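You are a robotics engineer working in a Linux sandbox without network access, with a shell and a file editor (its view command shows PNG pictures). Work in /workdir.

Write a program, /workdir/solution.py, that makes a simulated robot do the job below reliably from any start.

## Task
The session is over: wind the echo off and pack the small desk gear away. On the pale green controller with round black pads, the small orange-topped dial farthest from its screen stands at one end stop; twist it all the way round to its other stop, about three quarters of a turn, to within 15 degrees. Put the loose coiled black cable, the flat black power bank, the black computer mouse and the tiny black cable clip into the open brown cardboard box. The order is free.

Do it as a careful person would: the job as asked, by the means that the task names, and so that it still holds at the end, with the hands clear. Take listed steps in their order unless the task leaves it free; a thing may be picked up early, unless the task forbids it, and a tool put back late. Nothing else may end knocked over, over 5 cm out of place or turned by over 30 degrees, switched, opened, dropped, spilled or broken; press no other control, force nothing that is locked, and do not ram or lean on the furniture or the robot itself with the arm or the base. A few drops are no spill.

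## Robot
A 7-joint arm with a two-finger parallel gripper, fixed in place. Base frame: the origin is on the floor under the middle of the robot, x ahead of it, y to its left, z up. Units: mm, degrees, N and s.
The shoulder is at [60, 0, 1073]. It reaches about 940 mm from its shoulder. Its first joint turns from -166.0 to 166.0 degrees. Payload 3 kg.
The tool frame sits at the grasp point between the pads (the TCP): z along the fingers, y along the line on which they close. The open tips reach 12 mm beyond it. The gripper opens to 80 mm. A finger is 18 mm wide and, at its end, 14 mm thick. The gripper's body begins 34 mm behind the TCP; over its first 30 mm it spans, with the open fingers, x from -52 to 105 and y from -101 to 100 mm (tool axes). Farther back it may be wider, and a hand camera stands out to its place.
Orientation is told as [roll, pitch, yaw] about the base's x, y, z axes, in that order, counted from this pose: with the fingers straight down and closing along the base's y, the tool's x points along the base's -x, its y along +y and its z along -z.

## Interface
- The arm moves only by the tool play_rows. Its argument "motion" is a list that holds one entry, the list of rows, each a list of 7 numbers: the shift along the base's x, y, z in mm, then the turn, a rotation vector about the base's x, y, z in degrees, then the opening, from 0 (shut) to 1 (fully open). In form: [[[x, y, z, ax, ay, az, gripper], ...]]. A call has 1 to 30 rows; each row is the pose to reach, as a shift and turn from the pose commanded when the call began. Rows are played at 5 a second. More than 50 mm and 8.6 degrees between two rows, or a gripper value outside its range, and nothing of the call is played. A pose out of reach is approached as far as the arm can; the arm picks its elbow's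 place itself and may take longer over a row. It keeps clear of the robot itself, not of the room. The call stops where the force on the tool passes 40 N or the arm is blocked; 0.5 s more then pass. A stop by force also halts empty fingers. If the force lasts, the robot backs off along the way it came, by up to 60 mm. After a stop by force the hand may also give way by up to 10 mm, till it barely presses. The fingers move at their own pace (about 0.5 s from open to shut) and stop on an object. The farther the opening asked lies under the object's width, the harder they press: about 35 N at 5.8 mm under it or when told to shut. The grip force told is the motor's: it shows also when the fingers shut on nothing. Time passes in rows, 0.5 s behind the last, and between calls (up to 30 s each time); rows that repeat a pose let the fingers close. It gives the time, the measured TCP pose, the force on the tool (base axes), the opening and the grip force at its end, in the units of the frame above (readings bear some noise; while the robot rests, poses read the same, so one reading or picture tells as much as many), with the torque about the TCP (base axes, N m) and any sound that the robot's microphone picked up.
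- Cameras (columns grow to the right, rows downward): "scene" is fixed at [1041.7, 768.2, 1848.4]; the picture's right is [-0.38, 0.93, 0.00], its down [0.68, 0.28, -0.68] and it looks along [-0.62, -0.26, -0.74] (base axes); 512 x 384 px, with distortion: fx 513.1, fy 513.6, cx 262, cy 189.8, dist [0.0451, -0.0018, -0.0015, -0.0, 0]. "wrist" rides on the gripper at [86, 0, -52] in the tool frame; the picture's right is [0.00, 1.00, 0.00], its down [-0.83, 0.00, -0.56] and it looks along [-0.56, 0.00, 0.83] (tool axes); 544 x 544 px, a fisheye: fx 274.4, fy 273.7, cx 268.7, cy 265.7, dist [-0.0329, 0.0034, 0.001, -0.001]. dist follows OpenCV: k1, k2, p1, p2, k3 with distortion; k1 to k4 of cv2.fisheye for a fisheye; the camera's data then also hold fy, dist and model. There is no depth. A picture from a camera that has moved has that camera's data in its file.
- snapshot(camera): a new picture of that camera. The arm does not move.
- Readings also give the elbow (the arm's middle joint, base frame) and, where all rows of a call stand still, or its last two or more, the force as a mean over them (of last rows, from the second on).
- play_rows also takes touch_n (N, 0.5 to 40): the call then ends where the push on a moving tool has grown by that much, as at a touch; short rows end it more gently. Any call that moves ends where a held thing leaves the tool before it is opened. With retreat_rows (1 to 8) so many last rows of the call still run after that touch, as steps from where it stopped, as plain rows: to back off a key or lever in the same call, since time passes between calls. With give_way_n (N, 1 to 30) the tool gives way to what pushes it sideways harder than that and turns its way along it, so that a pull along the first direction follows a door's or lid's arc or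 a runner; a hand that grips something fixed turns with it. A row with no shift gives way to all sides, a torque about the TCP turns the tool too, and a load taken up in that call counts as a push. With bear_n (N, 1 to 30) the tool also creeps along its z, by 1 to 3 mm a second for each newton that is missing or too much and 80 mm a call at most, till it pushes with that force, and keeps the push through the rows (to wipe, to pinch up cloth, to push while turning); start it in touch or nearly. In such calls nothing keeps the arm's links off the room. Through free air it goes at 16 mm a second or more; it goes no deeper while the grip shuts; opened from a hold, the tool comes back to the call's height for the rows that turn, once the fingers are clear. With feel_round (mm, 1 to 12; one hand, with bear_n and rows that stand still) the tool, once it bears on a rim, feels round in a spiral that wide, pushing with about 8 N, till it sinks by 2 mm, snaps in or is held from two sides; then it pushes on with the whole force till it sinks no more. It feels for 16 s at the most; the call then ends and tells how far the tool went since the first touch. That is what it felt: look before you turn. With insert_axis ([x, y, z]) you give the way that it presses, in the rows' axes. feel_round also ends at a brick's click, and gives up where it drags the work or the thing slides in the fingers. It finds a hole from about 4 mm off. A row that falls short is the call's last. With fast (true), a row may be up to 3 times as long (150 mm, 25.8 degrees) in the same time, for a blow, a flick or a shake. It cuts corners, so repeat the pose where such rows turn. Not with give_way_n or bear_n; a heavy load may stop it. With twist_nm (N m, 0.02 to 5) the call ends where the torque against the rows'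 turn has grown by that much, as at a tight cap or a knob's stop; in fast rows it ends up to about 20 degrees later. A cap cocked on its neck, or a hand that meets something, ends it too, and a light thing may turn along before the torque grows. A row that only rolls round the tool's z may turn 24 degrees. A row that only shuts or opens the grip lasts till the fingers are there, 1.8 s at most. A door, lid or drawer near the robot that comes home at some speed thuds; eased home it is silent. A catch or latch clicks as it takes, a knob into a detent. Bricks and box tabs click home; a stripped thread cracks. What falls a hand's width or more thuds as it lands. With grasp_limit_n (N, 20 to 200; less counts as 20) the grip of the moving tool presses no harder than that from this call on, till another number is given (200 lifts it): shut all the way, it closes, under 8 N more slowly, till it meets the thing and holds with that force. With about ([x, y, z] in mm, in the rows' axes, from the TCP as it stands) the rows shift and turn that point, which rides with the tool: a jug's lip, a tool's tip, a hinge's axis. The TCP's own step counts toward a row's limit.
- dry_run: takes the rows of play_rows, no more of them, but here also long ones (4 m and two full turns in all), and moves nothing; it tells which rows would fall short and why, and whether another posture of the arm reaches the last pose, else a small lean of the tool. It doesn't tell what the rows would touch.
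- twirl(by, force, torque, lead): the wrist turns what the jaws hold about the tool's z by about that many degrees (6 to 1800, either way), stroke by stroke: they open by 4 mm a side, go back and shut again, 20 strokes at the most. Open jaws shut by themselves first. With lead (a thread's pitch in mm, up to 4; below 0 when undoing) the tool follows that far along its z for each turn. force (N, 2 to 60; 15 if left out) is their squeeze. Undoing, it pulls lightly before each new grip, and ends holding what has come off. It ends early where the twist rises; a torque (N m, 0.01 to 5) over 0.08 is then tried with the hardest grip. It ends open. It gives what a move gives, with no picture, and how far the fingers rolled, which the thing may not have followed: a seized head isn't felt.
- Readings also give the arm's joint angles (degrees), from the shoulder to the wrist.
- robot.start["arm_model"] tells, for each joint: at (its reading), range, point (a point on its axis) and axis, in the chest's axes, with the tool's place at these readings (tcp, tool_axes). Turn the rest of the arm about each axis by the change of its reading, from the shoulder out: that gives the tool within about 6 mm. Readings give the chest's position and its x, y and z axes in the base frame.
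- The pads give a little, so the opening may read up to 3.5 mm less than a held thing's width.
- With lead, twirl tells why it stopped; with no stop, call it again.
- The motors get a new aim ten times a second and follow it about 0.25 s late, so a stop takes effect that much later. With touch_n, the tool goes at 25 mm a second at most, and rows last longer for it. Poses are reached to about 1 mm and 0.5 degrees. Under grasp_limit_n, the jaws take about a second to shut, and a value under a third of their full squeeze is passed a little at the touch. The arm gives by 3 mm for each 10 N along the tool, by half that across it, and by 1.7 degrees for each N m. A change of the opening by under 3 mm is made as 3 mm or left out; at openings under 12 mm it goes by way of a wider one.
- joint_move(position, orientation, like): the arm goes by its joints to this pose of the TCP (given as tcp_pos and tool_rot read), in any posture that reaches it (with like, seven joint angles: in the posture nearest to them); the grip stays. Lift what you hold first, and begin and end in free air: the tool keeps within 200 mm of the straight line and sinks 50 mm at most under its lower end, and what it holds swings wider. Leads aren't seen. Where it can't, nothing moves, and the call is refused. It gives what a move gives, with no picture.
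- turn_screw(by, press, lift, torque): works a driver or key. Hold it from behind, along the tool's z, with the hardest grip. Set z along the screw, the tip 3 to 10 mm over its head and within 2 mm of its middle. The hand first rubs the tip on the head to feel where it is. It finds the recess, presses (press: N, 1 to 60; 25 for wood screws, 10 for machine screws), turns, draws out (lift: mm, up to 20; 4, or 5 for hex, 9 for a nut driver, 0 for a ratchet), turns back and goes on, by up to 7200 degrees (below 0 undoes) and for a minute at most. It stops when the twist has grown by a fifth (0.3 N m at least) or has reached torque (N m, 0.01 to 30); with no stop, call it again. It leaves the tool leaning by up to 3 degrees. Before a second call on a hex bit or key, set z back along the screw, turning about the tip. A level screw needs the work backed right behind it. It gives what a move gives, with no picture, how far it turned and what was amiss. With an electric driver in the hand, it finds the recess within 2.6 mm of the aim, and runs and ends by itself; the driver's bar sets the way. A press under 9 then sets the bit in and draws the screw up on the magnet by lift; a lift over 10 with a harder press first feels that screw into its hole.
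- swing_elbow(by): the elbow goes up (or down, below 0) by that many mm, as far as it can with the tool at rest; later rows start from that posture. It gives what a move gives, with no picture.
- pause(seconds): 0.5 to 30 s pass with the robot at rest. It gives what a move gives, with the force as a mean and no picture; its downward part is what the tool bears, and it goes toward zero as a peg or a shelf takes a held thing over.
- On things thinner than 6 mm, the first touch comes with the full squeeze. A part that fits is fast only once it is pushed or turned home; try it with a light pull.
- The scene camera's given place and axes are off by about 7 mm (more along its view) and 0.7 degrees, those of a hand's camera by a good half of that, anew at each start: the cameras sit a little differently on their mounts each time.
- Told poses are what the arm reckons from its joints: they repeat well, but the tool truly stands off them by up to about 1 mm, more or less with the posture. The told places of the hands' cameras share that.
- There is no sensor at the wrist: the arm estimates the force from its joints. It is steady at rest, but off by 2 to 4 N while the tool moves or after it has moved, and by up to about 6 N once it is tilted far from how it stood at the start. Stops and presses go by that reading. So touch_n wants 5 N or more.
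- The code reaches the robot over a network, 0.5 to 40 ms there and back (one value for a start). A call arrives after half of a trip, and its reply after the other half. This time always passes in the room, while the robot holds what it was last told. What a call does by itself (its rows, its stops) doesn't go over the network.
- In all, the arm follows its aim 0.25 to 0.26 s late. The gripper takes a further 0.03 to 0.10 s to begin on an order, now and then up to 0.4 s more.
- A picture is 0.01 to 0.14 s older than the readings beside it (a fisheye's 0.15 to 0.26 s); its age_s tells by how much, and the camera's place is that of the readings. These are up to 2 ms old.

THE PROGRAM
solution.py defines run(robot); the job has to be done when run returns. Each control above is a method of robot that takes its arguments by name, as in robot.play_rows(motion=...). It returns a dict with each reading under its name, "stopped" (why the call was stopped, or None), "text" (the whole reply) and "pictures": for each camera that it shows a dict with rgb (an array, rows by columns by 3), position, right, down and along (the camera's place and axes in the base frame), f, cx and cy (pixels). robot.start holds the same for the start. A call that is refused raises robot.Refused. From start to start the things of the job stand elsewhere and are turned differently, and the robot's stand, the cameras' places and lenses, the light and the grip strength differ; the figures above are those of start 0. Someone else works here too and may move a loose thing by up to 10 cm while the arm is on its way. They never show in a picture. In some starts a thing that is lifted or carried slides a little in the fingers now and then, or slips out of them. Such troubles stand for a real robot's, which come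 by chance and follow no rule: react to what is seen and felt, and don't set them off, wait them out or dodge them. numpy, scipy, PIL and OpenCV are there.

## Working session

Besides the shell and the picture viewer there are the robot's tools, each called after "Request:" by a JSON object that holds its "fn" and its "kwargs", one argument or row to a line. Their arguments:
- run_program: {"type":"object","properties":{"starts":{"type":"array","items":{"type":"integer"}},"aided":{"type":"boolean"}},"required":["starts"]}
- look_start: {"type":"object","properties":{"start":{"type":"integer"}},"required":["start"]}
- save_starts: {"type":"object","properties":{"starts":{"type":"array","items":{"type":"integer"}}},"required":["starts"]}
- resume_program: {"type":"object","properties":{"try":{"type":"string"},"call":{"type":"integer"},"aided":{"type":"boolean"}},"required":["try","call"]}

Start 0 reads:
time: 0.0
tcp_pos: [36.5, 443.8, 1084.6]
tool_rot: [0.0, 0.0, 0.1]
ft_force: [0.0, 0.0, 0.0]
ft_torque: [0.0, 0.0, 0.0]
width: 79.9
grasp_force: 0.0
joint angles: [58.0, -22.0, 32.3, 136.1, 12.9, 63.3, 82.5]
elbow: [-5.9, -22.0, 1392.2]
chest position: [0.2, -0.0, 1073.1]
chest axes: [[1.0, 0.0004, 0.0], [-0.0004, 1.0, 0.0], [0.0, 0.0, 1.0]]
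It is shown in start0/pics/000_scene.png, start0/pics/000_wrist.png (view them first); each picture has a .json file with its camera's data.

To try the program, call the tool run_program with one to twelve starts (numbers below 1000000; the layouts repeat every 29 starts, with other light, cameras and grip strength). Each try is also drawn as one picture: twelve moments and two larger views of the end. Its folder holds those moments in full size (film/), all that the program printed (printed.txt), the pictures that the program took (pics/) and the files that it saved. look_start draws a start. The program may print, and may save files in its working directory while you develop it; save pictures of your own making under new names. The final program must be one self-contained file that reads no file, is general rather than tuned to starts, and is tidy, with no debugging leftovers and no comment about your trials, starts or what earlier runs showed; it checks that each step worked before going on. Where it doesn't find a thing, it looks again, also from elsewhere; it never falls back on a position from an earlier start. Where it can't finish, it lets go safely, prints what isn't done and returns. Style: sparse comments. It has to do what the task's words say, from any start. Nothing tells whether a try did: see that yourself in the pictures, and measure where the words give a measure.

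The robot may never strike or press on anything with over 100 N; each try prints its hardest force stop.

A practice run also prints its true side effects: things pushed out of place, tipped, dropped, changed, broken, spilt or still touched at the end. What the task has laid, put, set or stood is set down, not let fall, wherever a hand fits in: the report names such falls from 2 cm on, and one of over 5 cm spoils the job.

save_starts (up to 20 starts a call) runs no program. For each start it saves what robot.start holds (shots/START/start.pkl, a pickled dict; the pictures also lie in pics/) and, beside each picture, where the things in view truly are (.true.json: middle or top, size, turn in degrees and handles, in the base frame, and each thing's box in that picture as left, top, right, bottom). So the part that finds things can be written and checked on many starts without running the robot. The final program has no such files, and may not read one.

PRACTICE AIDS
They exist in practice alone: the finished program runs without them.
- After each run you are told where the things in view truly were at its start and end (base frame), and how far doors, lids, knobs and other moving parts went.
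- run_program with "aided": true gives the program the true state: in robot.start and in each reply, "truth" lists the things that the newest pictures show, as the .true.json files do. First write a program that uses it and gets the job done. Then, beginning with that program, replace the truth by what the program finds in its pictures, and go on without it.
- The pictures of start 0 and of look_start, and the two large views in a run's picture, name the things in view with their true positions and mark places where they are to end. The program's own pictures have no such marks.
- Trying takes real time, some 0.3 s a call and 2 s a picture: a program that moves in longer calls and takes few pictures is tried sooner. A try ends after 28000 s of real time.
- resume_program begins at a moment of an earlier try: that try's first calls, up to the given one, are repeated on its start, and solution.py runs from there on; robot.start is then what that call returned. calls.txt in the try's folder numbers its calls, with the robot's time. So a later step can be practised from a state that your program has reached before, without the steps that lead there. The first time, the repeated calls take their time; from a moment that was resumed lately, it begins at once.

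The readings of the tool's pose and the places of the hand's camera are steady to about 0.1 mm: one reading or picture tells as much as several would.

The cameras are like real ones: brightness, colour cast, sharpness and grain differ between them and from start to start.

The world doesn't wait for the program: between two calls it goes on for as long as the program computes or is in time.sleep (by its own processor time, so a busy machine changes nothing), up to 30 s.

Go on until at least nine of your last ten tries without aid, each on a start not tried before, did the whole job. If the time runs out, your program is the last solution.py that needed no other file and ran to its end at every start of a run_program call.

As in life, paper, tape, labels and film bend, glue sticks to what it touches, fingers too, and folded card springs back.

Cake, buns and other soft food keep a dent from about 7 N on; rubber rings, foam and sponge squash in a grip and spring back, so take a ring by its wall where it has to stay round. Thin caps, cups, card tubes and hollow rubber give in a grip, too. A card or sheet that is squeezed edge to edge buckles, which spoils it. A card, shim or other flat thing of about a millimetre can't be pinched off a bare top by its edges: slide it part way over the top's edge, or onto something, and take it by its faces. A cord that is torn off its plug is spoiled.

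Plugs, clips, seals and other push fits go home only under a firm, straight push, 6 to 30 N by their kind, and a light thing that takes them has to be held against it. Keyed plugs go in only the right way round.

```bash
cd /workdir; ls -laR . | head -50; cat start0/pics/*.json; nproc; python3 -c "import cv2, scipy, numpy; print(cv2.__version__, scipy.__version__, numpy.__version__)"; pip list 2>/dev/null
```

```text
.:
total 16
drwxr-xr-x  4 agent agent 4096 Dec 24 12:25 .
drwxr-xr-x 22 root  root  4096 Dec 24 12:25 ..
drwxr-xr-x  2 agent agent 4096 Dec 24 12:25 pics
drwxr-xr-x  3 agent agent 4096 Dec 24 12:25 start0

./pics:
total 8
drwxr-xr-x 2 agent agent 4096 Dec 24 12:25 .
drwxr-xr-x 4 agent agent 4096 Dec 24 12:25 ..

./start0:
total 12
drwxr-xr-x 3 agent agent 4096 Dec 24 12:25 .
drwxr-xr-x 4 agent agent 4096 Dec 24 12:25 ..
drwxr-xr-x 2 agent agent 4096 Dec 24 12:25 pics

./start0/pics:
total 744
drwxr-xr-x 2 agent agent   4096 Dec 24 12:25 .
drwxr-xr-x 3 agent agent   4096 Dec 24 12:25 ..
-rw-r--r-- 1 agent agent    272 Jan  1  1970 000_scene.json
-rw-r--r-- 1 agent agent 316111 Jan  1  1970 000_scene.png
-rw-r--r-- 1 agent agent    268 Jan  1  1970 000_wrist.json
-rw-r--r-- 1 agent agent 422859 Jan  1  1970 000_wrist.png
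{"position": [1041.7, 768.2, 1848.4], "right": [-0.3799, 0.925, 0.0], "down": [0.6825, 0.2803, -0.675], "along": [-0.6244, -0.2564, -0.7379], "f": 513.1, "cx": 262.0, "cy": 189.8, "fy": 513.6, "dist": [0.0451, -0.0018, -0.0015, -0.0, 0], "model": "radial", "age_s": 0.065}{"position": [-49.6, 443.9, 1135.6], "right": [-0.0021, 1.0, -0.0003], "down": [0.8269, 0.0019, 0.5624], "along": [0.5624, 0.001, -0.8269], "f": 274.4, "cx": 268.7, "cy": 265.7, "fy": 273.7, "dist": [-0.0329, 0.0034, 0.001, -0.001], "model": "fisheye", "age_s": 0.226}2
4.12.0 1.16.1 2.3.5
```

View /workdir/start0/pics/000_scene.png

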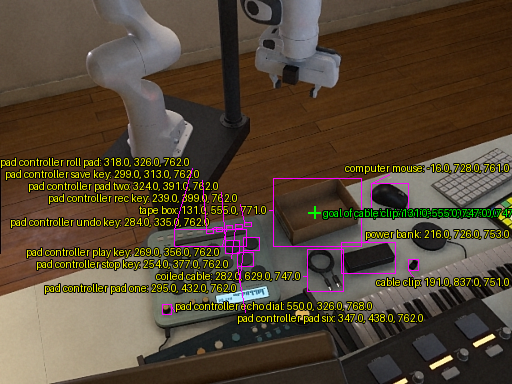

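View /workdir/start0/pics/000_wrist.png

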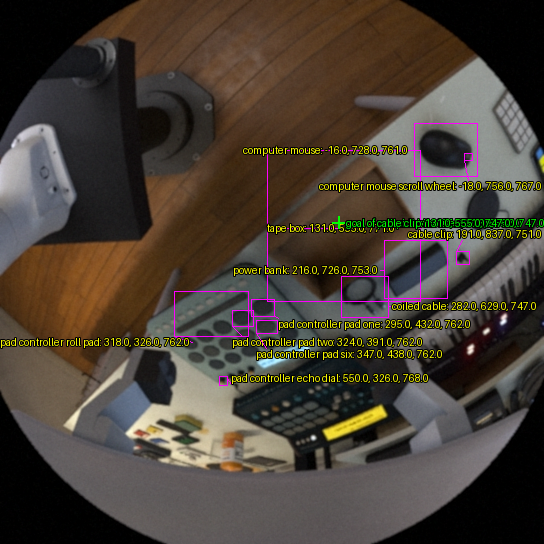

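Request:
{"fn": "save_starts", "kwargs": {
  "starts": [0,1,2,3,4,5,6,7,8,9,10,11,12,13,14,15,16,17,18,19]
}}

```text
shots/0: start.pkl, pics/000_scene.true.json, pics/000_wrist.true.json
shots/1: start.pkl, pics/000_scene.true.json, pics/000_wrist.true.json
shots/2: start.pkl, pics/000_scene.true.json, pics/000_wrist.true.json
shots/3: start.pkl, pics/000_scene.true.json, pics/000_wrist.true.json
shots/4: start.pkl, pics/000_scene.true.json, pics/000_wrist.true.json
shots/5: start.pkl, pics/000_scene.true.json, pics/000_wrist.true.json
shots/6: start.pkl, pics/000_scene.true.json, pics/000_wrist.true.json
shots/7: start.pkl, pics/000_scene.true.json, pics/000_wrist.true.json
shots/8: start.pkl, pics/000_scene.true.json, pics/000_wrist.true.json
shots/9: start.pkl, pics/000_scene.true.json, pics/000_wrist.true.json
shots/10: start.pkl, pics/000_scene.true.json, pics/000_wrist.true.json
shots/11: start.pkl, pics/000_scene.true.json, pics/000_wrist.true.json
shots/12: start.pkl, pics/000_scene.true.json, pics/000_wrist.true.json
shots/13: start.pkl, pics/000_scene.true.json, pics/000_wrist.true.json
shots/14: start.pkl, pics/000_scene.true.json, pics/000_wrist.true.json
shots/15: start.pkl, pics/000_scene.true.json, pics/000_wrist.true.json
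shots/16: start.pkl, pics/000_scene.true.json, pics/000_wrist.true.json
shots/17: start.pkl, pics/000_scene.true.json, pics/000_wrist.true.json
shots/18: start.pkl, pics/000_scene.true.json, pics/000_wrist.true.json
shots/19: start.pkl, pics/000_scene.true.json, pics/000_wrist.true.json
```

```bash
cd /workdir; ls -R shots/0; cat shots/0/pics/000_scene.true.json; echo; python3 -c "
import pickle
s=pickle.load(open('shots/0/start.pkl','rb'))
for k,v in s.items():
    if k=='pictures':
        for c,p in v.items():
            print(c,{a:(b if a!='rgb' else b.shape) for a,b in p.items()})
    else: print(k,v)
"
```

```text
shots/0:
pics
start.pkl

shots/0/pics:
000_scene.json
000_scene.png
000_scene.true.json
000_wrist.json
000_wrist.png
000_wrist.true.json
{"time_s": 0.0, "things": [{"name": "pad controller echo dial", "centre": [550.0, 326.0, 768.0], "handles": [[550.0, 326.0, 770.0]], "moves": "turns", "axis": [0.0, 0.0, -1.0], "pivot": [550.0, 326.0, 760.0], "now": 270.0, "shut_open": [0.0, 270.0], "box": [162, 304, 171, 314]}, {"name": "coiled cable", "centre": [282.0, 629.0, 747.0], "size": [112.0, 69.0, 14.0], "yaw": 45.0, "tilt": 0, "foot_top_z": [740.0, 754.0], "box": [307, 249, 343, 291]}, {"name": "tape box", "centre": [131.0, 555.0, 771.0], "size": [200.0, 130.0, 62.0], "yaw": -45.0, "tilt": 0, "foot_top_z": [740.0, 802.0], "box": [273, 178, 361, 246]}, {"name": "power bank", "centre": [216.0, 726.0, 753.0], "size": [50.0, 130.0, 26.0], "yaw": -140.0, "tilt": 0, "foot_top_z": [740.0, 766.0], "box": [341, 242, 395, 273]}, {"name": "computer mouse", "centre": [-16.0, 728.0, 761.0], "size": [62.0, 106.0, 43.0], "yaw": -2.0, "tilt": 0, "foot_top_z": [740.0, 783.0], "box": [371, 183, 408, 210]}, {"name": "cable clip", "centre": [191.0, 837.0, 751.0], "size": [22.0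, 16.0, 23.0], "yaw": 159.0, "tilt": 0, "foot_top_z": [740.0, 763.0], "box": [408, 259, 418, 270]}, {"name": "pad controller rec key", "centre": [239.0, 399.0, 762.0], "handles": [[239.0, 399.0, 763.0]], "moves": "slides", "axis": [0.0, 0.0, -1.0], "now": -0.0, "shut_open": [0.0, 2.0], "box": [244, 222, 251, 226]}, {"name": "pad controller stop key", "centre": [254.0, 377.0, 762.0], "handles": [[254.0, 377.0, 763.0]], "moves": "slides", "axis": [0.0, 0.0, -1.0], "now": -0.0, "shut_open": [0.0, 2.0], "box": [235, 224, 242, 228]}, {"name": "pad controller play key", "centre": [269.0, 356.0, 762.0], "handles": [[269.0, 356.0, 763.0]], "moves": "slides", "axis": [0.0, 0.0, -1.0], "now": -0.0, "shut_open": [0.0, 2.0], "box": [226, 225, 232, 229]}, {"name": "pad controller pad one", "centre": [295.0, 432.0, 762.0], "handles": [[295.0, 432.0, 765.0]], "moves": "slides", "axis": [0.0, 0.0, -1.0], "now": -0.0, "shut_open": [0.0, 2.0], "box": [243, 237, 259, 250]}, {"name": "pad controller undo key", "centre": [284.0, 335.0, 762.0], "handles": [[284.0, 335.0, 763.0]], "moves": "slides", "axis": [0.0, 0.0, -1.0], "now": -0.0, "shut_open": [0.0, 2.0], "box": [216, 227, 222, 231]}, {"name": "pad controller pad two", "centre": [324.0, 391.0, 762.0], "handles": [[324.0, 391.0, 765.0]], "moves": "slides", "axis": [0.0, 0.0, -1.0], "now": -0.0, "shut_open": [0.0, 2.0], "box": [225, 240, 239, 253]}, {"name": "pad controller save key", "centre": [299.0, 313.0, 762.0], "handles": [[299.0, 313.0, 763.0]], "moves": "slides", "axis": [0.0, 0.0, -1.0], "now": -0.0, "shut_open": [0.0, 2.0], "box": [206, 229, 213, 233]}, {"name": "pad controller roll pad", "centre": [318.0, 326.0, 762.0], "handles": [[318.0, 326.0, 765.0]], "moves": "slides", "axis": [0.0, 0.0, -1.0], "now": -0.0, "shut_open": [0.0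, 2.0], "box": [174, 229, 246, 246]}, {"name": "pad controller pad six", "centre": [347.0, 438.0, 762.0], "handles": [[347.0, 438.0, 765.0]], "moves": "slides", "axis": [0.0, 0.0, -1.0], "now": -0.0, "shut_open": [0.0, 2.0], "box": [237, 252, 253, 266]}, {"name": "computer mouse scroll wheel", "centre": [-18.0, 756.0, 767.0], "moves": "turns", "axis": [1.0, -0.04, 0.0], "pivot": [-18.0, 756.0, 767.0], "now": -0.0, "shut_open": [0.0, 360.0]}]}
stopped None
text time: 0.0
tcp_pos: [36.5, 443.8, 1084.6]
tool_rot: [0.0, 0.0, 0.1]
ft_force: [0.0, 0.0, 0.0]
ft_torque: [0.0, 0.0, 0.0]
width: 79.9
grasp_force: 0.0
joint angles: [58.0, -22.0, 32.3, 136.1, 12.9, 63.3, 82.5]
elbow: [-5.9, -22.0, 1392.2]
chest position: [0.2, -0.0, 1073.1]
chest axes: [[1.0, 0.0004, 0.0], [-0.0004, 1.0, 0.0], [0.0, 0.0, 1.0]]
time 0.0
tcp_pos [36.5, 443.8, 1084.6]
tool_rot [0.0, 0.0, 0.1]
ft_force [0.0, 0.0, 0.0]
ft_torque [0.0, 0.0, 0.0]
width 79.9
grasp_force 0.0
joint angles [58.0, -22.0, 32.3, 136.1, 12.9, 63.3, 82.5]
elbow [-5.9, -22.0, 1392.2]
chest position [0.2, -0.0, 1073.1]
chest axes [[1.0, 0.0004, 0.0], [-0.0004, 1.0, 0.0], [0.0, 0.0, 1.0]]
scene {'position': array([1041.7,  768.2, 1848.4]), 'right': array([-0.3799,  0.925 ,  0.    ]), 'down': array([ 0.6825,  0.2803, -0.675 ]), 'along': array([-0.6244, -0.2564, -0.7379]), 'f': 513.1, 'cx': 262.0, 'cy': 189.8, 'fy': 513.6, 'dist': array([ 0.0451, -0.0018, -0.0015, -0.    ,  0.    ]), 'model': 'radial', 'age_s': 0.065, 'rgb': (384, 512, 3)}
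wrist {'position': array([ -49.6,  443.9, 1135.6]), 'right': array([-2.1e-03,  1.0e+00, -3.0e-04]), 'down': array([0.8269, 0.0019, 0.5624]), 'along': array([ 0.5624,  0.001 , -0.8269]), 'f': 274.4, 'cx': 268.7, 'cy': 265.7, 'fy': 273.7, 'dist': array([-0.0329,  0.0034,  0.001 , -0.001 ]), 'model': 'fisheye', 'age_s': 0.226, 'rgb': (544, 544, 3)}
arm_model {'at': [58.05, -21.97, 32.28, 136.1, 12.93, 63.31, 82.49], 'range': [[-164.0, 164.0], [-99.0, 99.0], [-164.0, 164.0], [6.0, 174.0], [-164.0, 164.0], [-33.0, 179.0], [-209.0, 119.0]], 'point': [[60.0, 0.0, 0.0], [60.0, 0.0, 0.0], [-2.6, -100.3, 293.1], [-5.7, -22.1, 319.1], [25.3, 356.3, 218.6], [25.3, 356.3, 218.6], [36.7, 443.6, 111.6]], 'axis': [[0.0, 0.0, 1.0], [-0.8485, 0.5292, 0.0], [-0.198, -0.3174, 0.9274], [-0.9795, 0.0272, -0.1998], [0.1162, 0.886, -0.449], [-0.9915, 0.1301, 0.0002], [-0.0001, 0.0003, -1.0]], 'slides': [False, False, False, False, False, False, False], 'tcp': [36.7, 443.6, 11.6], 'tool_axes': [[-1.0, -0.0005, 0.0001], [-0.0005, 1.0, 0.0003], [-0.0001, 0.0003, -1.0]]}
```

Request:
{"fn": "save_starts", "kwargs": {
  "starts": [20,21,22,23,24,25,26,27,28,29,30,31,32,33,34,35,36,37,38,39]
}}

```text
shots/20: start.pkl, pics/000_scene.true.json, pics/000_wrist.true.json
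shots/21: start.pkl, pics/000_scene.true.json, pics/000_wrist.true.json
shots/22: start.pkl, pics/000_scene.true.json, pics/000_wrist.true.json
shots/23: start.pkl, pics/000_scene.true.json, pics/000_wrist.true.json
shots/24: start.pkl, pics/000_scene.true.json, pics/000_wrist.true.json
shots/25: start.pkl, pics/000_scene.true.json, pics/000_wrist.true.json
shots/26: start.pkl, pics/000_scene.true.json, pics/000_wrist.true.json
shots/27: start.pkl, pics/000_scene.true.json, pics/000_wrist.true.json
shots/28: start.pkl, pics/000_scene.true.json, pics/000_wrist.true.json
shots/29: start.pkl, pics/000_scene.true.json, pics/000_wrist.true.json
shots/30: start.pkl, pics/000_scene.true.json, pics/000_wrist.true.json
shots/31: start.pkl, pics/000_scene.true.json, pics/000_wrist.true.json
shots/32: start.pkl, pics/000_scene.true.json, pics/000_wrist.true.json
shots/33: start.pkl, pics/000_scene.true.json, pics/000_wrist.true.json
shots/34: start.pkl, pics/000_scene.true.json, pics/000_wrist.true.json
shots/35: start.pkl, pics/000_scene.true.json, pics/000_wrist.true.json
shots/36: start.pkl, pics/000_scene.true.json, pics/000_wrist.true.json
shots/37: start.pkl, pics/000_scene.true.json, pics/000_wrist.true.json
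shots/38: start.pkl, pics/000_scene.true.json, pics/000_wrist.true.json
shots/39: start.pkl, pics/000_scene.true.json, pics/000_wrist.true.json
```

```bash
cd /workdir; mkdir -p v; cat > dev_sheet.py <<'E'
import pickle,cv2,numpy as np,sys
def sheet(ids,cam,out,cols=3,sc=1.0):
    ims=[]
    for i in ids:
        s=pickle.load(open(f'shots/{i}/start.pkl','rb'))
        im=cv2.cvtColor(s['pictures'][cam]['rgb'],cv2.COLOR_RGB2BGR)
        im=cv2.resize(im,None,fx=sc,fy=sc,interpolation=cv2.INTER_CUBIC)
        cv2.putText(im,str(i),(5,20),0,0.7,(0,255,255),2)
        ims.append(im)
    while len(ims)%cols: ims.append(ims[0]*0)
    cv2.imwrite(out,np.vstack([np.hstack(ims[i:i+cols]) for i in range(0,len(ims),cols)]))
if __name__=='__main__':
    sheet(range(0,9),'scene','v/s0.png')
    sheet(range(9,18),'scene','v/s1.png')
    sheet([0],'scene','v/big.png',1,3)
    sheet([0],'wrist','v/bigw.png',1,2.5)
E
python3 dev_sheet.py
```

```text
(no output)
```

View /workdir/v/big.png

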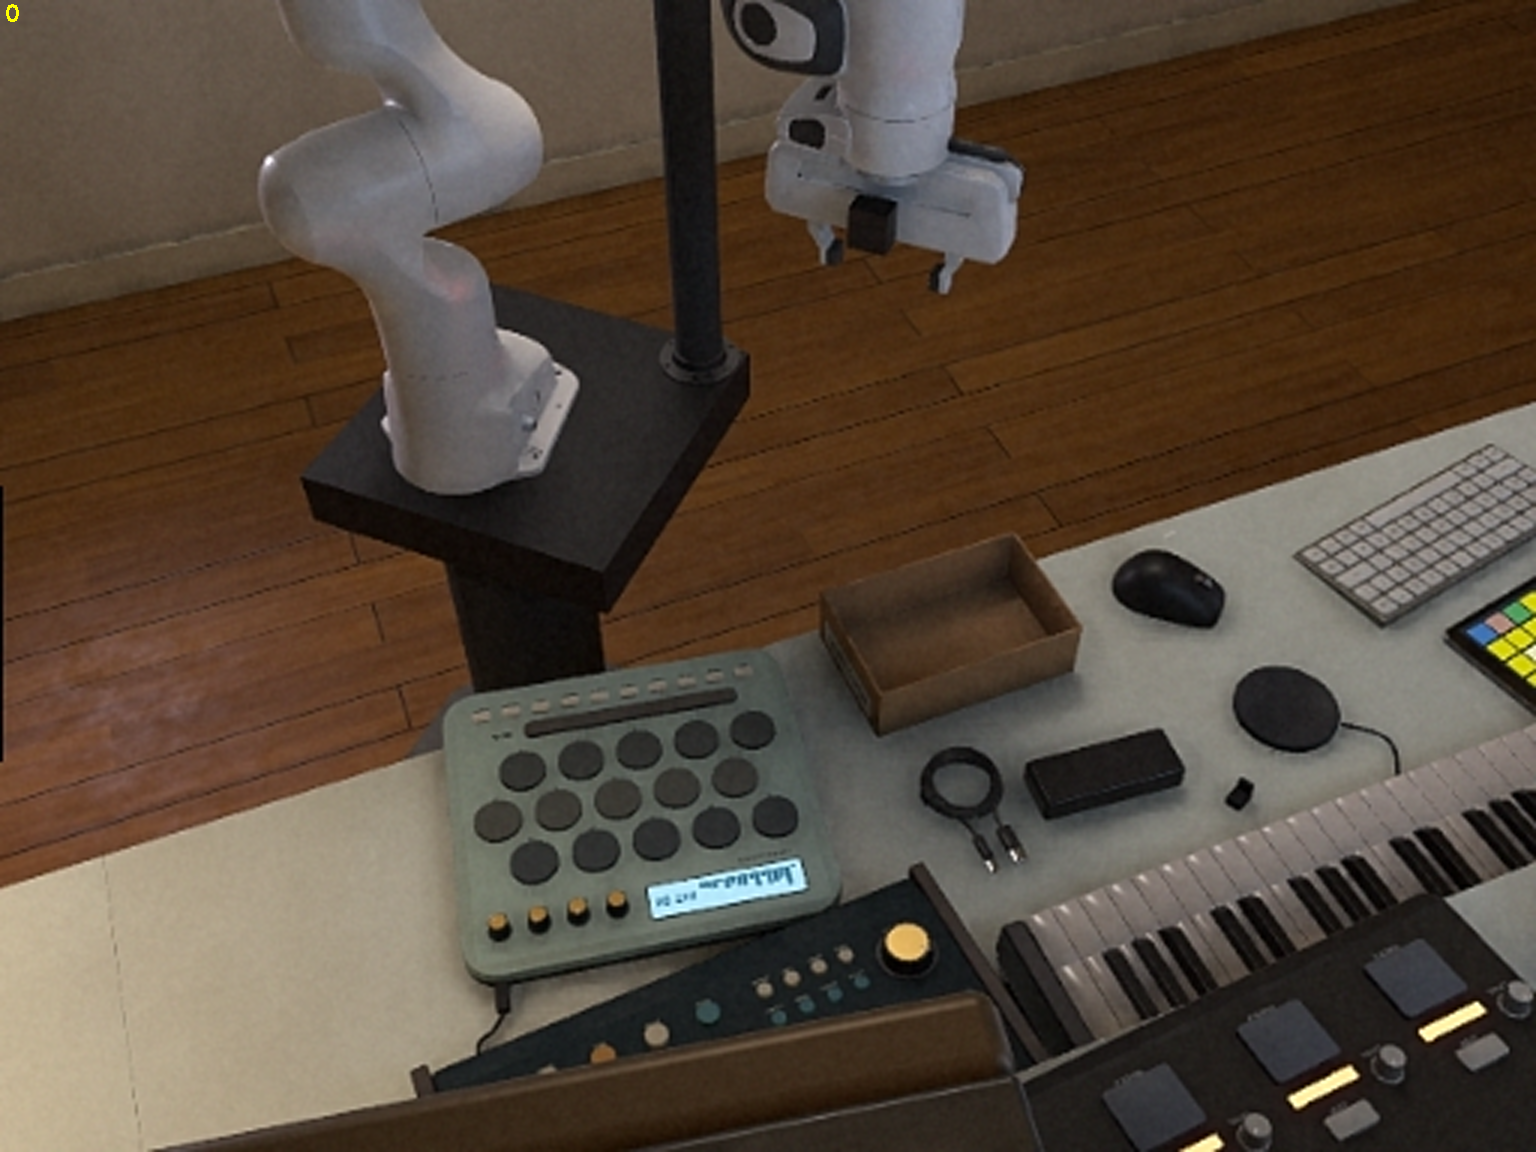

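View /workdir/v/s0.png

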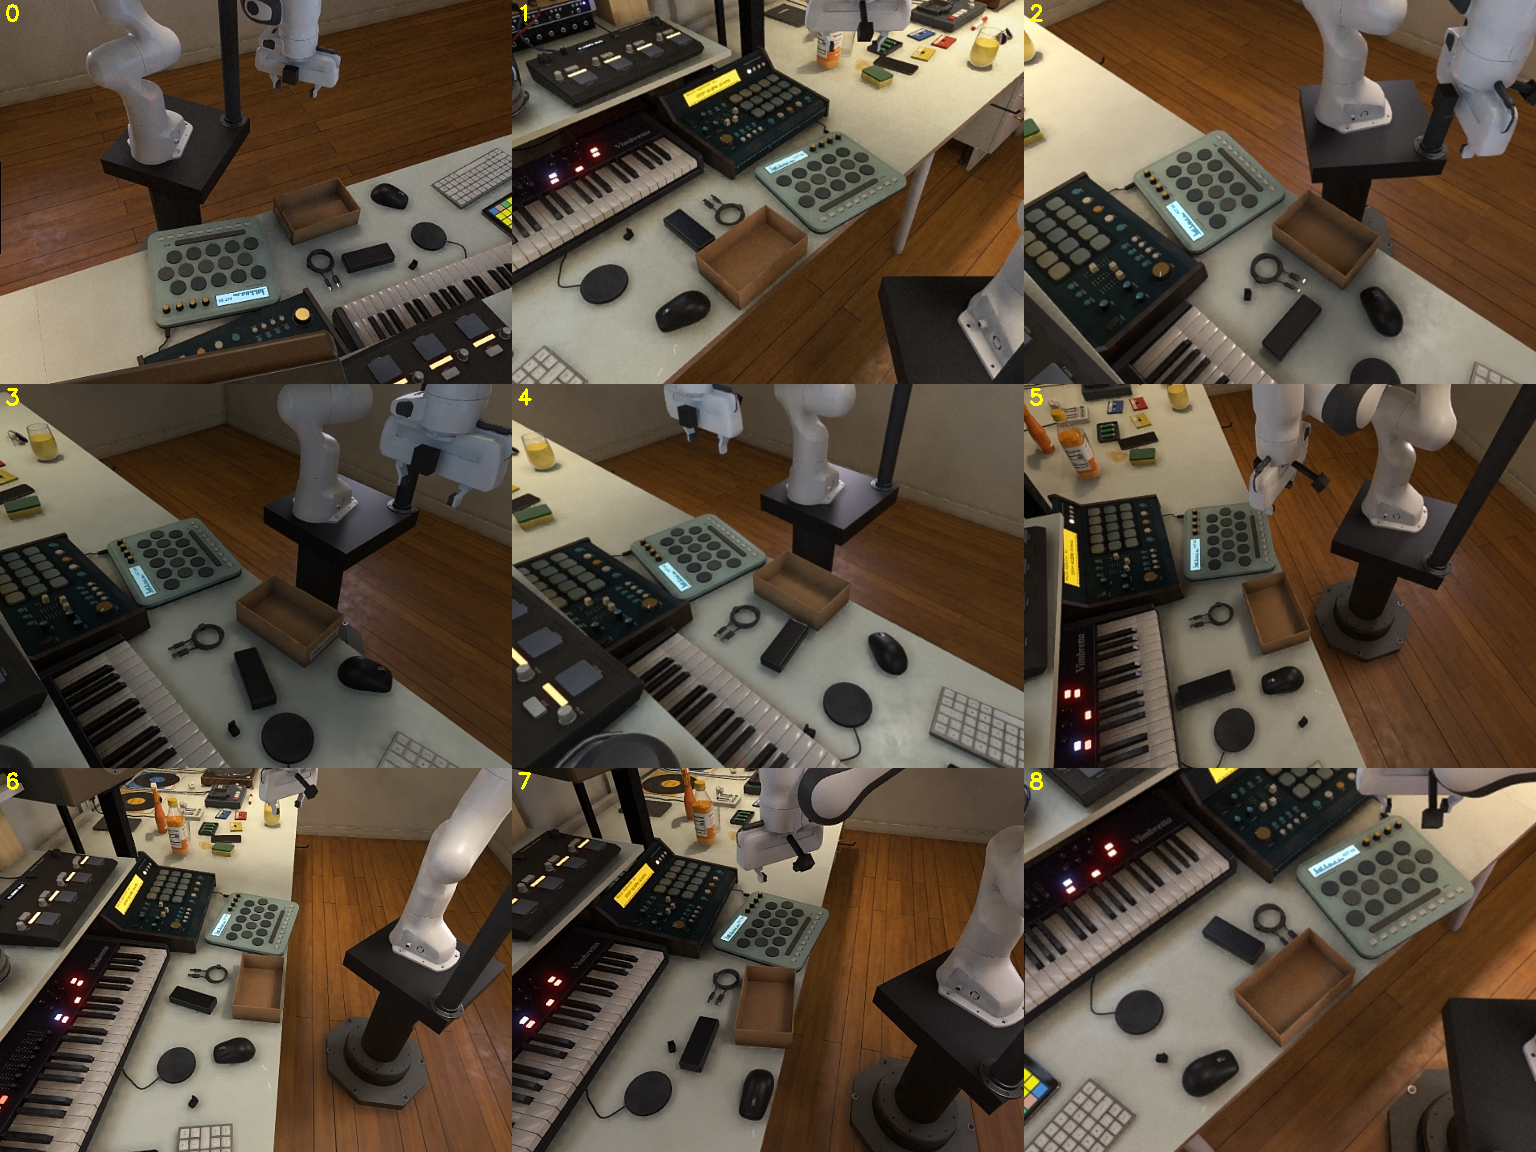

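```bash
cd /workdir; python3 - <<'E'
import json,pickle
from dev_sheet import sheet
sheet(range(18,30),'scene','v/s2.png')
sheet(range(0,6),'wrist','v/w0.png')
for i in range(40):
    T={}
    for c in ('scene','wrist'):
        for t in json.load(open(f'shots/{i}/pics/000_{c}.true.json'))['things']: T[t['name']]=t
    s=pickle.load(open(f'shots/{i}/start.pkl','rb'))
    o=f'{i:2d} '
    for n in ['pad controller echo dial','tape box','coiled cable','power bank','computer mouse','cable clip']:
        t=T.get(n)
        if t is None: o+=' | none'; continue
        o+=' | '+','.join(f'{v:.0f}' for v in t['centre'])+(f" y{t['yaw']:.0f}" if 'yaw' in t else f" n{t['now']:.0f}")
    print(o)
    print('     ',s['tcp_pos'],s['tool_rot'],s['joint angles'],s['chest position'], [T[n]['size'] for n in ['tape box','coiled cable','power bank','computer mouse','cable clip'] if n in T])
E
```

```text
 0  | 550,326,768 n270 | 131,555,771 y-45 | 282,629,747 y45 | 216,726,753 y-140 | -16,728,761 y-2 | 191,837,751 y159
      [36.5, 443.8, 1084.6] [0.0, 0.0, 0.1] [58.0, -22.0, 32.3, 136.1, 12.9, 63.3, 82.5] [0.2, -0.0, 1073.1] [[200.0, 130.0, 62.0], [112.0, 69.0, 14.0], [50.0, 130.0, 26.0], [62.0, 106.0, 43.0], [22.0, 16.0, 23.0]]
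 1  | 621,255,768 n270 | 202,484,771 y-45 | 353,558,747 y45 | 284,633,753 y-44 | 83,616,761 y27 | 276,769,751 y-27
      [486.1, 275.2, 1095.1] [0.0, 0.0, 0.0] [32.6, -7.9, 0.3, 124.1, 0.0, 63.8, 32.8] [0.2, 0.1, 1073.1] [[200.0, 130.0, 62.0], [112.0, 69.0, 14.0], [50.0, 130.0, 26.0], [62.0, 106.0, 43.0], [22.0, 16.0, 23.0]]
 2  | 586,220,768 n270 | 166,449,771 y-45 | 283,512,747 y147 | 255,636,753 y-45 | 72,617,761 y-160 | 342,561,751 y-97
      [-32.2, 453.5, 1084.4] [0.0, 0.1, 0.0] [51.0, -22.5, 46.4, 132.7, 18.0, 64.3, 87.2] [-0.1, 0.1, 1073.1] [[200.0, 130.0, 62.0], [112.0, 69.0, 14.0], [50.0, 130.0, 26.0], [62.0, 106.0, 43.0], [22.0, 16.0, 23.0]]
 3  | 619,-209,768 n270 | 476,308,771 y96 | 650,213,747 y-10 | 627,369,753 y-23 | 458,508,761 y35 | 725,428,751 y-94
      [314.1, 463.4, 1091.9] [0.3, 0.0, -0.1] [59.2, -4.3, 2.0, 120.5, 0.4, 63.5, 61.1] [0.0, 0.0, 1072.8] [[200.0, 130.0, 62.0], [112.0, 69.0, 14.0], [50.0, 130.0, 26.0], [62.0, 106.0, 43.0], [22.0, 16.0, 23.0]]
 4  | 619,-159,768 n270 | 485,300,771 y-90 | 645,245,747 y0 | 633,374,753 y100 | 505,549,761 y146 | 755,530,751 y-69
      [515.2, 44.5, 1077.8] [0.0, 0.0, 0.0] [3.8, -15.8, 1.7, 134.9, 0.5, 60.8, 5.2] [-0.0, 0.0, 1073.1] [[200.0, 130.0, 62.0], [112.0, 69.0, 14.0], [50.0, 130.0, 26.0], [62.0, 106.0, 43.0], [22.0, 16.0, 23.0]]
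 5  | 621,326,768 n270 | 201,555,771 y-45 | 353,629,747 y45 | 256,808,753 y-45 | 99,710,761 y-51 | 16,776,751 y-110
      [238.2, 443.1, 1077.5] [0.0, 0.0, 0.0] [67.6, -12.2, 0.4, 131.3, 0.1, 60.9, 68.0] [-0.0, 0.0, 1073.0] [[200.0, 130.0, 62.0], [112.0, 69.0, 14.0], [50.0, 130.0, 26.0], [62.0, 106.0, 43.0], [22.0, 16.0, 23.0]]
 6  | 621,326,768 n270 | 202,555,771 y-45 | 353,629,747 y45 | 293,725,753 y121 | 89,727,761 y-30 | 45,873,751 y-73
      [485.7, 223.3, 1115.9] [0.0, 0.0, -0.1] [26.8, -13.4, 0.8, 126.7, 0.2, 66.6, 27.6] [-0.1, 0.0, 1073.0] [[200.0, 130.0, 62.0], [112.0, 69.0, 14.0], [50.0, 130.0, 26.0], [62.0, 106.0, 43.0], [22.0, 16.0, 23.0]]
 7  | 656,290,768 n270 | 240,508,771 y-36 | 375,564,747 y129 | 235,687,753 y47 | 70,633,761 y45 | 260,745,751 y-12
      [376.0, 393.2, 1032.7] [0.0, 0.0, 0.0] [51.2, -4.8, 0.0, 130.2, 0.0, 54.6, 51.2] [-0.1, -0.0, 1073.3] [[200.0, 130.0, 62.0], [112.0, 69.0, 14.0], [50.0, 130.0, 26.0], [62.0, 106.0, 43.0], [22.0, 16.0, 23.0]]
 8  | 586,290,768 n270 | 166,520,771 y-45 | 322,566,747 y-137 | 276,650,753 y-31 | -2,672,761 y-147 | 23,764,751 y-93
      [354.6, 331.3, 1062.2] [0.1, 0.0, -0.2] [48.2, -17.4, 0.2, 138.9, 0.1, 58.4, 48.4] [0.0, 0.1, 1072.9] [[200.0, 130.0, 62.0], [112.0, 69.0, 14.0], [50.0, 130.0, 26.0], [62.0, 106.0, 43.0], [22.0, 16.0, 23.0]]
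 9  | 586,290,768 n270 | 166,520,771 y-45 | 311,601,747 y105 | 251,715,753 y129 | 54,696,761 y81 | 371,655,751 y-58
      [414.9, 359.5, 1042.2] [0.0, -0.1, 0.0] [45.1, -5.4, 0.2, 129.4, 0.0, 56.0, 45.4] [0.0, 0.1, 1073.2] [[200.0, 130.0, 62.0], [112.0, 69.0, 14.0], [50.0, 130.0, 26.0], [62.0, 106.0, 43.0], [22.0, 16.0, 23.0]]
10  | 586,361,768 n270 | 166,591,771 y-45 | 318,664,747 y45 | 242,750,753 y-86 | 38,798,761 y61 | 122,733,751 y-86
      [-128.9, 514.7, 1026.5] [0.2, 0.1, 0.1] [113.8, 2.7, -3.7, 122.1, 0.2, 55.0, 109.9] [0.1, -0.0, 1073.2] [[200.0, 130.0, 62.0], [112.0, 69.0, 14.0], [50.0, 130.0, 26.0], [62.0, 106.0, 43.0], [22.0, 16.0, 23.0]]
11  | 586,290,768 n270 | 166,520,771 y-45 | 318,594,747 y45 | 202,690,753 y162 | 45,712,761 y-72 | 35,879,751 y-6
      [342.1, 442.9, 1081.6] [0.0, 0.0, 0.1] [57.3, -4.2, 0.2, 122.0, 0.0, 62.3, 57.4] [-0.2, -0.2, 1072.9] [[200.0, 130.0, 62.0], [112.0, 69.0, 14.0], [50.0, 130.0, 26.0], [62.0, 106.0, 43.0], [22.0, 16.0, 23.0]]
12  | 621,255,768 n270 | 202,484,771 y-45 | 364,520,747 y-133 | 293,629,753 y-78 | 34,630,761 y115 | 267,777,751 y67
      [43.6, 490.4, 1027.2] [0.2, 0.1, 0.1] [54.3, -8.5, 36.9, 133.3, 6.4, 53.5, 87.0] [-0.1, -0.0, 1073.0] [[200.0, 130.0, 62.0], [112.0, 69.0, 14.0], [50.0, 130.0, 26.0], [62.0, 106.0, 43.0], [22.0, 16.0, 23.0]]
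13  | 586,220,768 n270 | 166,449,771 y-45 | 297,516,747 y128 | 244,651,753 y-66 | 10,602,761 y-76 | 182,805,751 y-32
      [353.3, 332.7, 1046.4] [0.1, 0.1, -0.1] [52.6, -16.3, -4.0, 140.2, -1.2, 56.0, 49.5] [-0.1, 0.2, 1073.0] [[200.0, 130.0, 62.0], [112.0, 69.0, 14.0], [50.0, 130.0, 26.0], [62.0, 106.0, 43.0], [22.0, 16.0, 23.0]]
14  | 669,-209,768 n270 | 535,250,771 y-90 | 681,207,747 y118 | 730,320,753 y-90 | 497,442,761 y6 | 807,388,751 y24
      [347.5, 383.6, 1114.7] [0.0, 0.0, 0.0] [53.2, -13.5, 0.0, 127.1, 0.0, 66.4, 53.2] [0.1, -0.1, 1073.1] [[200.0, 130.0, 62.0], [112.0, 69.0, 14.0], [50.0, 130.0, 26.0], [62.0, 106.0, 43.0], [22.0, 16.0, 23.0]]
15  | 621,326,768 n270 | 201,555,771 y-45 | 321,642,747 y-110 | 290,743,753 y-45 | 34,728,761 y-76 | 389,742,751 y169
      [-25.5, 410.1, 1048.5] [0.1, 0.0, -0.2] [63.6, -25.9, 36.3, 143.7, 17.6, 58.8, 87.9] [0.0, 0.0, 1072.8] [[200.0, 130.0, 62.0], [112.0, 69.0, 14.0], [50.0, 130.0, 26.0], [62.0, 106.0, 43.0], [22.0, 16.0, 23.0]]
16  | 619,-159,768 n270 | 485,300,771 y-90 | 632,224,747 y159 | 680,370,753 y-90 | 488,531,761 y84 | 735,300,751 y-48
      [226.2, 367.0, 1069.3] [0.0, 0.0, 0.0] [64.6, -25.2, 1.0, 144.7, 0.5, 60.4, 65.3] [-0.1, -0.2, 1073.1] [[200.0, 130.0, 62.0], [112.0, 69.0, 14.0], [50.0, 130.0, 26.0], [62.0, 106.0, 43.0], [22.0, 16.0, 23.0]]
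17  | 586,290,768 n270 | 166,520,771 y-45 | 319,575,747 y-33 | 255,707,753 y-45 | 12,685,761 y-88 | 190,741,751 y138
      [99.3, 546.8, 1113.0] [0.0, 0.0, 0.0] [83.6, -1.5, 2.2, 114.1, 0.1, 67.5, 85.8] [0.2, -0.2, 1073.1] [[200.0, 130.0, 62.0], [112.0, 69.0, 14.0], [50.0, 130.0, 26.0], [62.0, 106.0, 43.0], [22.0, 16.0, 23.0]]
18  | 621,255,768 n270 | 202,484,771 y-45 | 332,535,747 y128 | 252,646,753 y-56 | 108,654,761 y-73 | 349,687,751 y90
      [320.2, 439.9, 1027.3] [0.0, 0.0, 0.0] [59.2, -3.4, 0.2, 129.3, 0.0, 54.0, 59.4] [0.1, 0.1, 1073.0] [[200.0, 130.0, 62.0], [112.0, 69.0, 14.0], [50.0, 130.0, 26.0], [62.0, 106.0, 43.0], [22.0, 16.0, 23.0]]
19  | 550,255,768 n270 | 131,484,771 y-45 | 271,553,747 y169 | 182,652,753 y140 | 20,652,761 y55 | 225,742,751 y-96
      [10.0, 471.1, 1070.9] [0.1, -0.1, 0.2] [49.6, -17.5, 43.8, 132.3, 13.6, 61.2, 85.3] [-0.1, -0.0, 1073.1] [[200.0, 130.0, 62.0], [112.0, 69.0, 14.0], [50.0, 130.0, 26.0], [62.0, 106.0, 43.0], [22.0, 16.0, 23.0]]
20  | 621,326,768 n270 | 202,555,771 y-45 | 353,629,747 y45 | 277,720,753 y-80 | 36,671,761 y-165 | 200,787,751 y-162
      [396.6, 327.3, 1031.0] [0.0, 0.0, 0.0] [43.8, -10.5, 0.3, 136.8, 0.1, 53.7, 44.1] [0.0, -0.2, 1072.8] [[200.0, 130.0, 62.0], [112.0, 69.0, 14.0], [50.0, 130.0, 26.0], [62.0, 106.0, 43.0], [22.0, 16.0, 23.0]]
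21  | 619,-159,768 n270 | 485,300,771 y-90 | 645,245,747 y0 | 678,345,753 y66 | 462,508,761 y87 | 637,464,751 y-47
      [345.9, 340.0, 1119.5] [0.0, 0.1, 0.1] [49.2, -19.8, 0.7, 132.5, 0.3, 67.4, 49.6] [-0.1, -0.1, 1073.0] [[200.0, 130.0, 62.0], [112.0, 69.0, 14.0], [50.0, 130.0, 26.0], [62.0, 106.0, 43.0], [22.0, 16.0, 23.0]]
22  | 586,290,768 n270 | 166,520,771 y-45 | 318,594,747 y45 | 269,676,753 y-28 | 94,715,761 y-135 | 0,693,751 y144
      [391.9, 344.4, 1096.8] [0.0, 0.0, 0.0] [44.3, -12.9, 1.7, 129.1, 0.4, 63.8, 45.8] [-0.1, 0.3, 1073.2] [[200.0, 130.0, 62.0], [112.0, 69.0, 14.0], [50.0, 130.0, 26.0], [62.0, 106.0, 43.0], [22.0, 16.0, 23.0]]
23  | 656,291,768 n270 | 237,520,771 y-45 | 377,587,747 y99 | 256,683,753 y34 | 86,671,761 y-165 | 414,706,751 y-95
      [356.6, 203.7, 1121.3] [0.0, 0.0, 0.1] [38.2, -35.8, -3.1, 145.1, -2.0, 70.7, 36.2] [0.1, -0.1, 1073.0] [[200.0, 130.0, 62.0], [112.0, 69.0, 14.0], [50.0, 130.0, 26.0], [62.0, 106.0, 43.0], [22.0, 16.0, 23.0]]
24  | 586,291,768 n270 | 166,520,771 y-45 | 318,594,747 y45 | 191,668,753 y45 | 29,639,761 y7 | 241,801,751 y71
      [-0.5, 544.6, 1024.3] [0.2, -0.1, 0.2] [96.8, 2.8, -0.4, 122.3, -0.1, 54.8, 96.3] [-0.1, -0.1, 1072.9] [[200.0, 130.0, 62.0], [112.0, 69.0, 14.0], [50.0, 130.0, 26.0], [62.0, 106.0, 43.0], [22.0, 16.0, 23.0]]
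25  | 550,255,768 n270 | 131,484,771 y-45 | 282,558,747 y45 | 240,658,753 y-31 | 15,704,761 y-133 | 177,720,751 y26
      [337.1, 446.9, 1076.8] [0.0, 0.0, -0.1] [58.1, -3.9, 0.1, 122.3, 0.0, 61.6, 58.3] [-0.1, -0.1, 1072.9] [[200.0, 130.0, 62.0], [112.0, 69.0, 14.0], [50.0, 130.0, 26.0], [62.0, 106.0, 43.0], [22.0, 16.0, 23.0]]
26  | 586,291,768 n270 | 166,520,771 y-45 | 298,585,747 y39 | 259,687,753 y-55 | 7,692,761 y118 | 39,798,751 y-49
      [367.1, 174.4, 1086.7] [0.0, 0.1, 0.1] [29.2, -35.9, 0.3, 150.3, 0.2, 65.7, 29.3] [0.1, 0.2, 1073.0] [[200.0, 130.0, 62.0], [112.0, 69.0, 14.0], [50.0, 130.0, 26.0], [62.0, 106.0, 43.0], [22.0, 16.0, 23.0]]
27  | 586,291,768 n270 | 166,520,771 y-45 | 318,594,747 y45 | 274,716,753 y-46 | 41,671,761 y-92 | 64,771,751 y-142
      [204.3, 423.2, 1102.6] [0.0, 0.0, 0.0] [70.3, -18.7, 0.7, 134.0, 0.3, 64.7, 70.9] [-0.1, -0.1, 1072.9] [[200.0, 130.0, 62.0], [112.0, 69.0, 14.0], [50.0, 130.0, 26.0], [62.0, 106.0, 43.0], [22.0, 16.0, 23.0]]
28  | 515,291,768 n270 | 95,520,771 y-45 | 247,594,747 y45 | 156,665,753 y-45 | -12,663,761 y21 | 256,690,751 y-161
      [391.8, 268.3, 1026.0] [0.0, 0.1, 0.0] [38.8, -17.6, 0.1, 144.7, 0.1, 52.9, 38.9] [0.0, -0.1, 1073.1] [[200.0, 130.0, 62.0], [112.0, 69.0, 14.0], [50.0, 130.0, 26.0], [62.0, 106.0, 43.0], [22.0, 16.0, 23.0]]
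29  | 550,326,768 n270 | 131,555,771 y-45 | 282,629,747 y45 | 216,725,753 y-140 | -16,728,761 y-2 | 191,837,751 y159
      [59.1, 442.3, 1037.2] [-0.1, 0.0, -0.1] [63.7, -17.4, 25.6, 141.0, 9.1, 55.2, 83.2] [0.0, 0.1, 1072.9] [[200.0, 130.0, 62.0], [112.0, 69.0, 14.0], [50.0, 130.0, 26.0], [62.0, 106.0, 43.0], [22.0, 16.0, 23.0]]
30  | 621,255,768 n270 | 202,484,771 y-45 | 353,558,747 y45 | 284,633,753 y-44 | 83,616,761 y27 | 276,769,751 y-27
      [299.6, 473.6, 1095.9] [0.1, 0.0, -0.1] [61.0, -4.0, 2.1, 119.5, 0.2, 64.4, 63.2] [0.2, -0.1, 1073.1] [[200.0, 130.0, 62.0], [112.0, 69.0, 14.0], [50.0, 130.0, 26.0], [62.0, 106.0, 43.0], [22.0, 16.0, 23.0]]
31  | 586,220,768 n270 | 166,449,771 y-45 | 283,512,747 y147 | 255,636,753 y-45 | 72,617,761 y-160 | 342,561,751 y-97
      [434.0, 216.3, 1086.8] [0.1, 0.0, -0.3] [28.9, -20.8, 1.0, 138.3, 0.5, 62.5, 29.9] [0.1, -0.0, 1073.0] [[200.0, 130.0, 62.0], [112.0, 69.0, 14.0], [50.0, 130.0, 26.0], [62.0, 106.0, 43.0], [22.0, 16.0, 23.0]]
32  | 619,-209,768 n270 | 476,308,771 y96 | 650,213,747 y-10 | 627,369,753 y-23 | 458,508,761 y35 | 725,428,751 y-94
      [451.4, 164.1, 1056.7] [0.0, 0.0, 0.0] [21.9, -20.4, 0.8, 142.5, 0.3, 57.9, 22.5] [-0.1, 0.1, 1073.1] [[200.0, 130.0, 62.0], [112.0, 69.0, 14.0], [50.0, 130.0, 26.0], [62.0, 106.0, 43.0], [22.0, 16.0, 23.0]]
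33  | 619,-159,768 n270 | 485,300,771 y-90 | 645,245,747 y0 | 633,374,753 y100 | 505,549,761 y146 | 755,530,751 y-69
      [405.9, 320.3, 1052.9] [0.0, 0.0, 0.0] [42.7, -11.8, 0.1, 134.7, 0.0, 57.1, 42.8] [0.1, -0.1, 1072.9] [[200.0, 130.0, 62.0], [112.0, 69.0, 14.0], [50.0, 130.0, 26.0], [62.0, 106.0, 43.0], [22.0, 16.0, 23.0]]
34  | 621,326,768 n270 | 202,555,771 y-45 | 353,629,747 y45 | 256,808,753 y-45 | 100,710,761 y-52 | 16,776,751 y-110
      [327.7, 453.7, 1100.7] [0.0, 0.0, 0.0] [59.4, -4.8, 0.1, 119.7, 0.0, 65.1, 59.5] [0.2, -0.1, 1072.8] [[200.0, 130.0, 62.0], [112.0, 69.0, 14.0], [50.0, 130.0, 26.0], [62.0, 106.0, 43.0], [22.0, 16.0, 23.0]]
35  | 621,326,768 n270 | 201,555,771 y-45 | 353,629,747 y45 | 292,726,753 y121 | 89,727,761 y-30 | 45,873,751 y-73
      [-142.4, 464.0, 1017.8] [0.0, 0.0, 0.0] [83.5, -4.0, 29.8, 131.0, 2.5, 52.5, 111.7] [0.1, 0.1, 1073.1] [[200.0, 130.0, 62.0], [112.0, 69.0, 14.0], [50.0, 130.0, 26.0], [62.0, 106.0, 43.0], [22.0, 16.0, 23.0]]
36  | 656,290,768 n270 | 240,508,771 y-36 | 375,564,747 y129 | 235,687,753 y47 | 70,633,761 y45 | 260,745,751 y-12
      [96.1, 543.6, 1082.7] [0.0, 0.0, 0.0] [83.7, -0.9, 2.5, 117.9, 0.0, 63.1, 86.2] [0.1, -0.2, 1073.0] [[200.0, 130.0, 62.0], [112.0, 69.0, 14.0], [50.0, 130.0, 26.0], [62.0, 106.0, 43.0], [22.0, 16.0, 23.0]]
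37  | 586,291,768 n270 | 166,520,771 y-45 | 321,566,747 y-137 | 276,650,753 y-31 | -3,672,761 y-146 | 23,764,751 y-93
      [-29.2, 409.7, 1059.1] [0.0, 0.0, 0.1] [64.5, -26.4, 35.4, 142.6, 17.2, 60.6, 88.3] [0.0, -0.1, 1073.0] [[200.0, 130.0, 62.0], [112.0, 69.0, 14.0], [50.0, 130.0, 26.0], [62.0, 106.0, 43.0], [22.0, 16.0, 23.0]]
38  | 586,291,768 n270 | 166,520,771 y-45 | 311,602,747 y105 | 251,715,753 y129 | 54,696,761 y81 | 371,656,751 y-58
      [210.6, 507.8, 1094.4] [0.0, 0.0, 0.0] [72.6, -4.0, 0.9, 119.9, 0.1, 64.2, 73.4] [0.0, -0.2, 1073.0] [[200.0, 130.0, 62.0], [112.0, 69.0, 14.0], [50.0, 130.0, 26.0], [62.0, 106.0, 43.0], [22.0, 16.0, 23.0]]
39  | 586,361,768 n270 | 166,590,771 y-45 | 318,664,747 y45 | 243,750,753 y-86 | 38,798,761 y60 | 122,733,751 y-86
      [372.4, 310.8, 1025.3] [0.0, 0.0, -0.1] [44.2, -15.1, 0.6, 142.5, 0.2, 52.6, 44.8] [-0.1, 0.0, 1073.0] [[200.0, 130.0, 62.0], [112.0, 69.0, 14.0], [50.0, 130.0, 26.0], [62.0, 106.0, 43.0], [22.0, 16.0, 23.0]]
```

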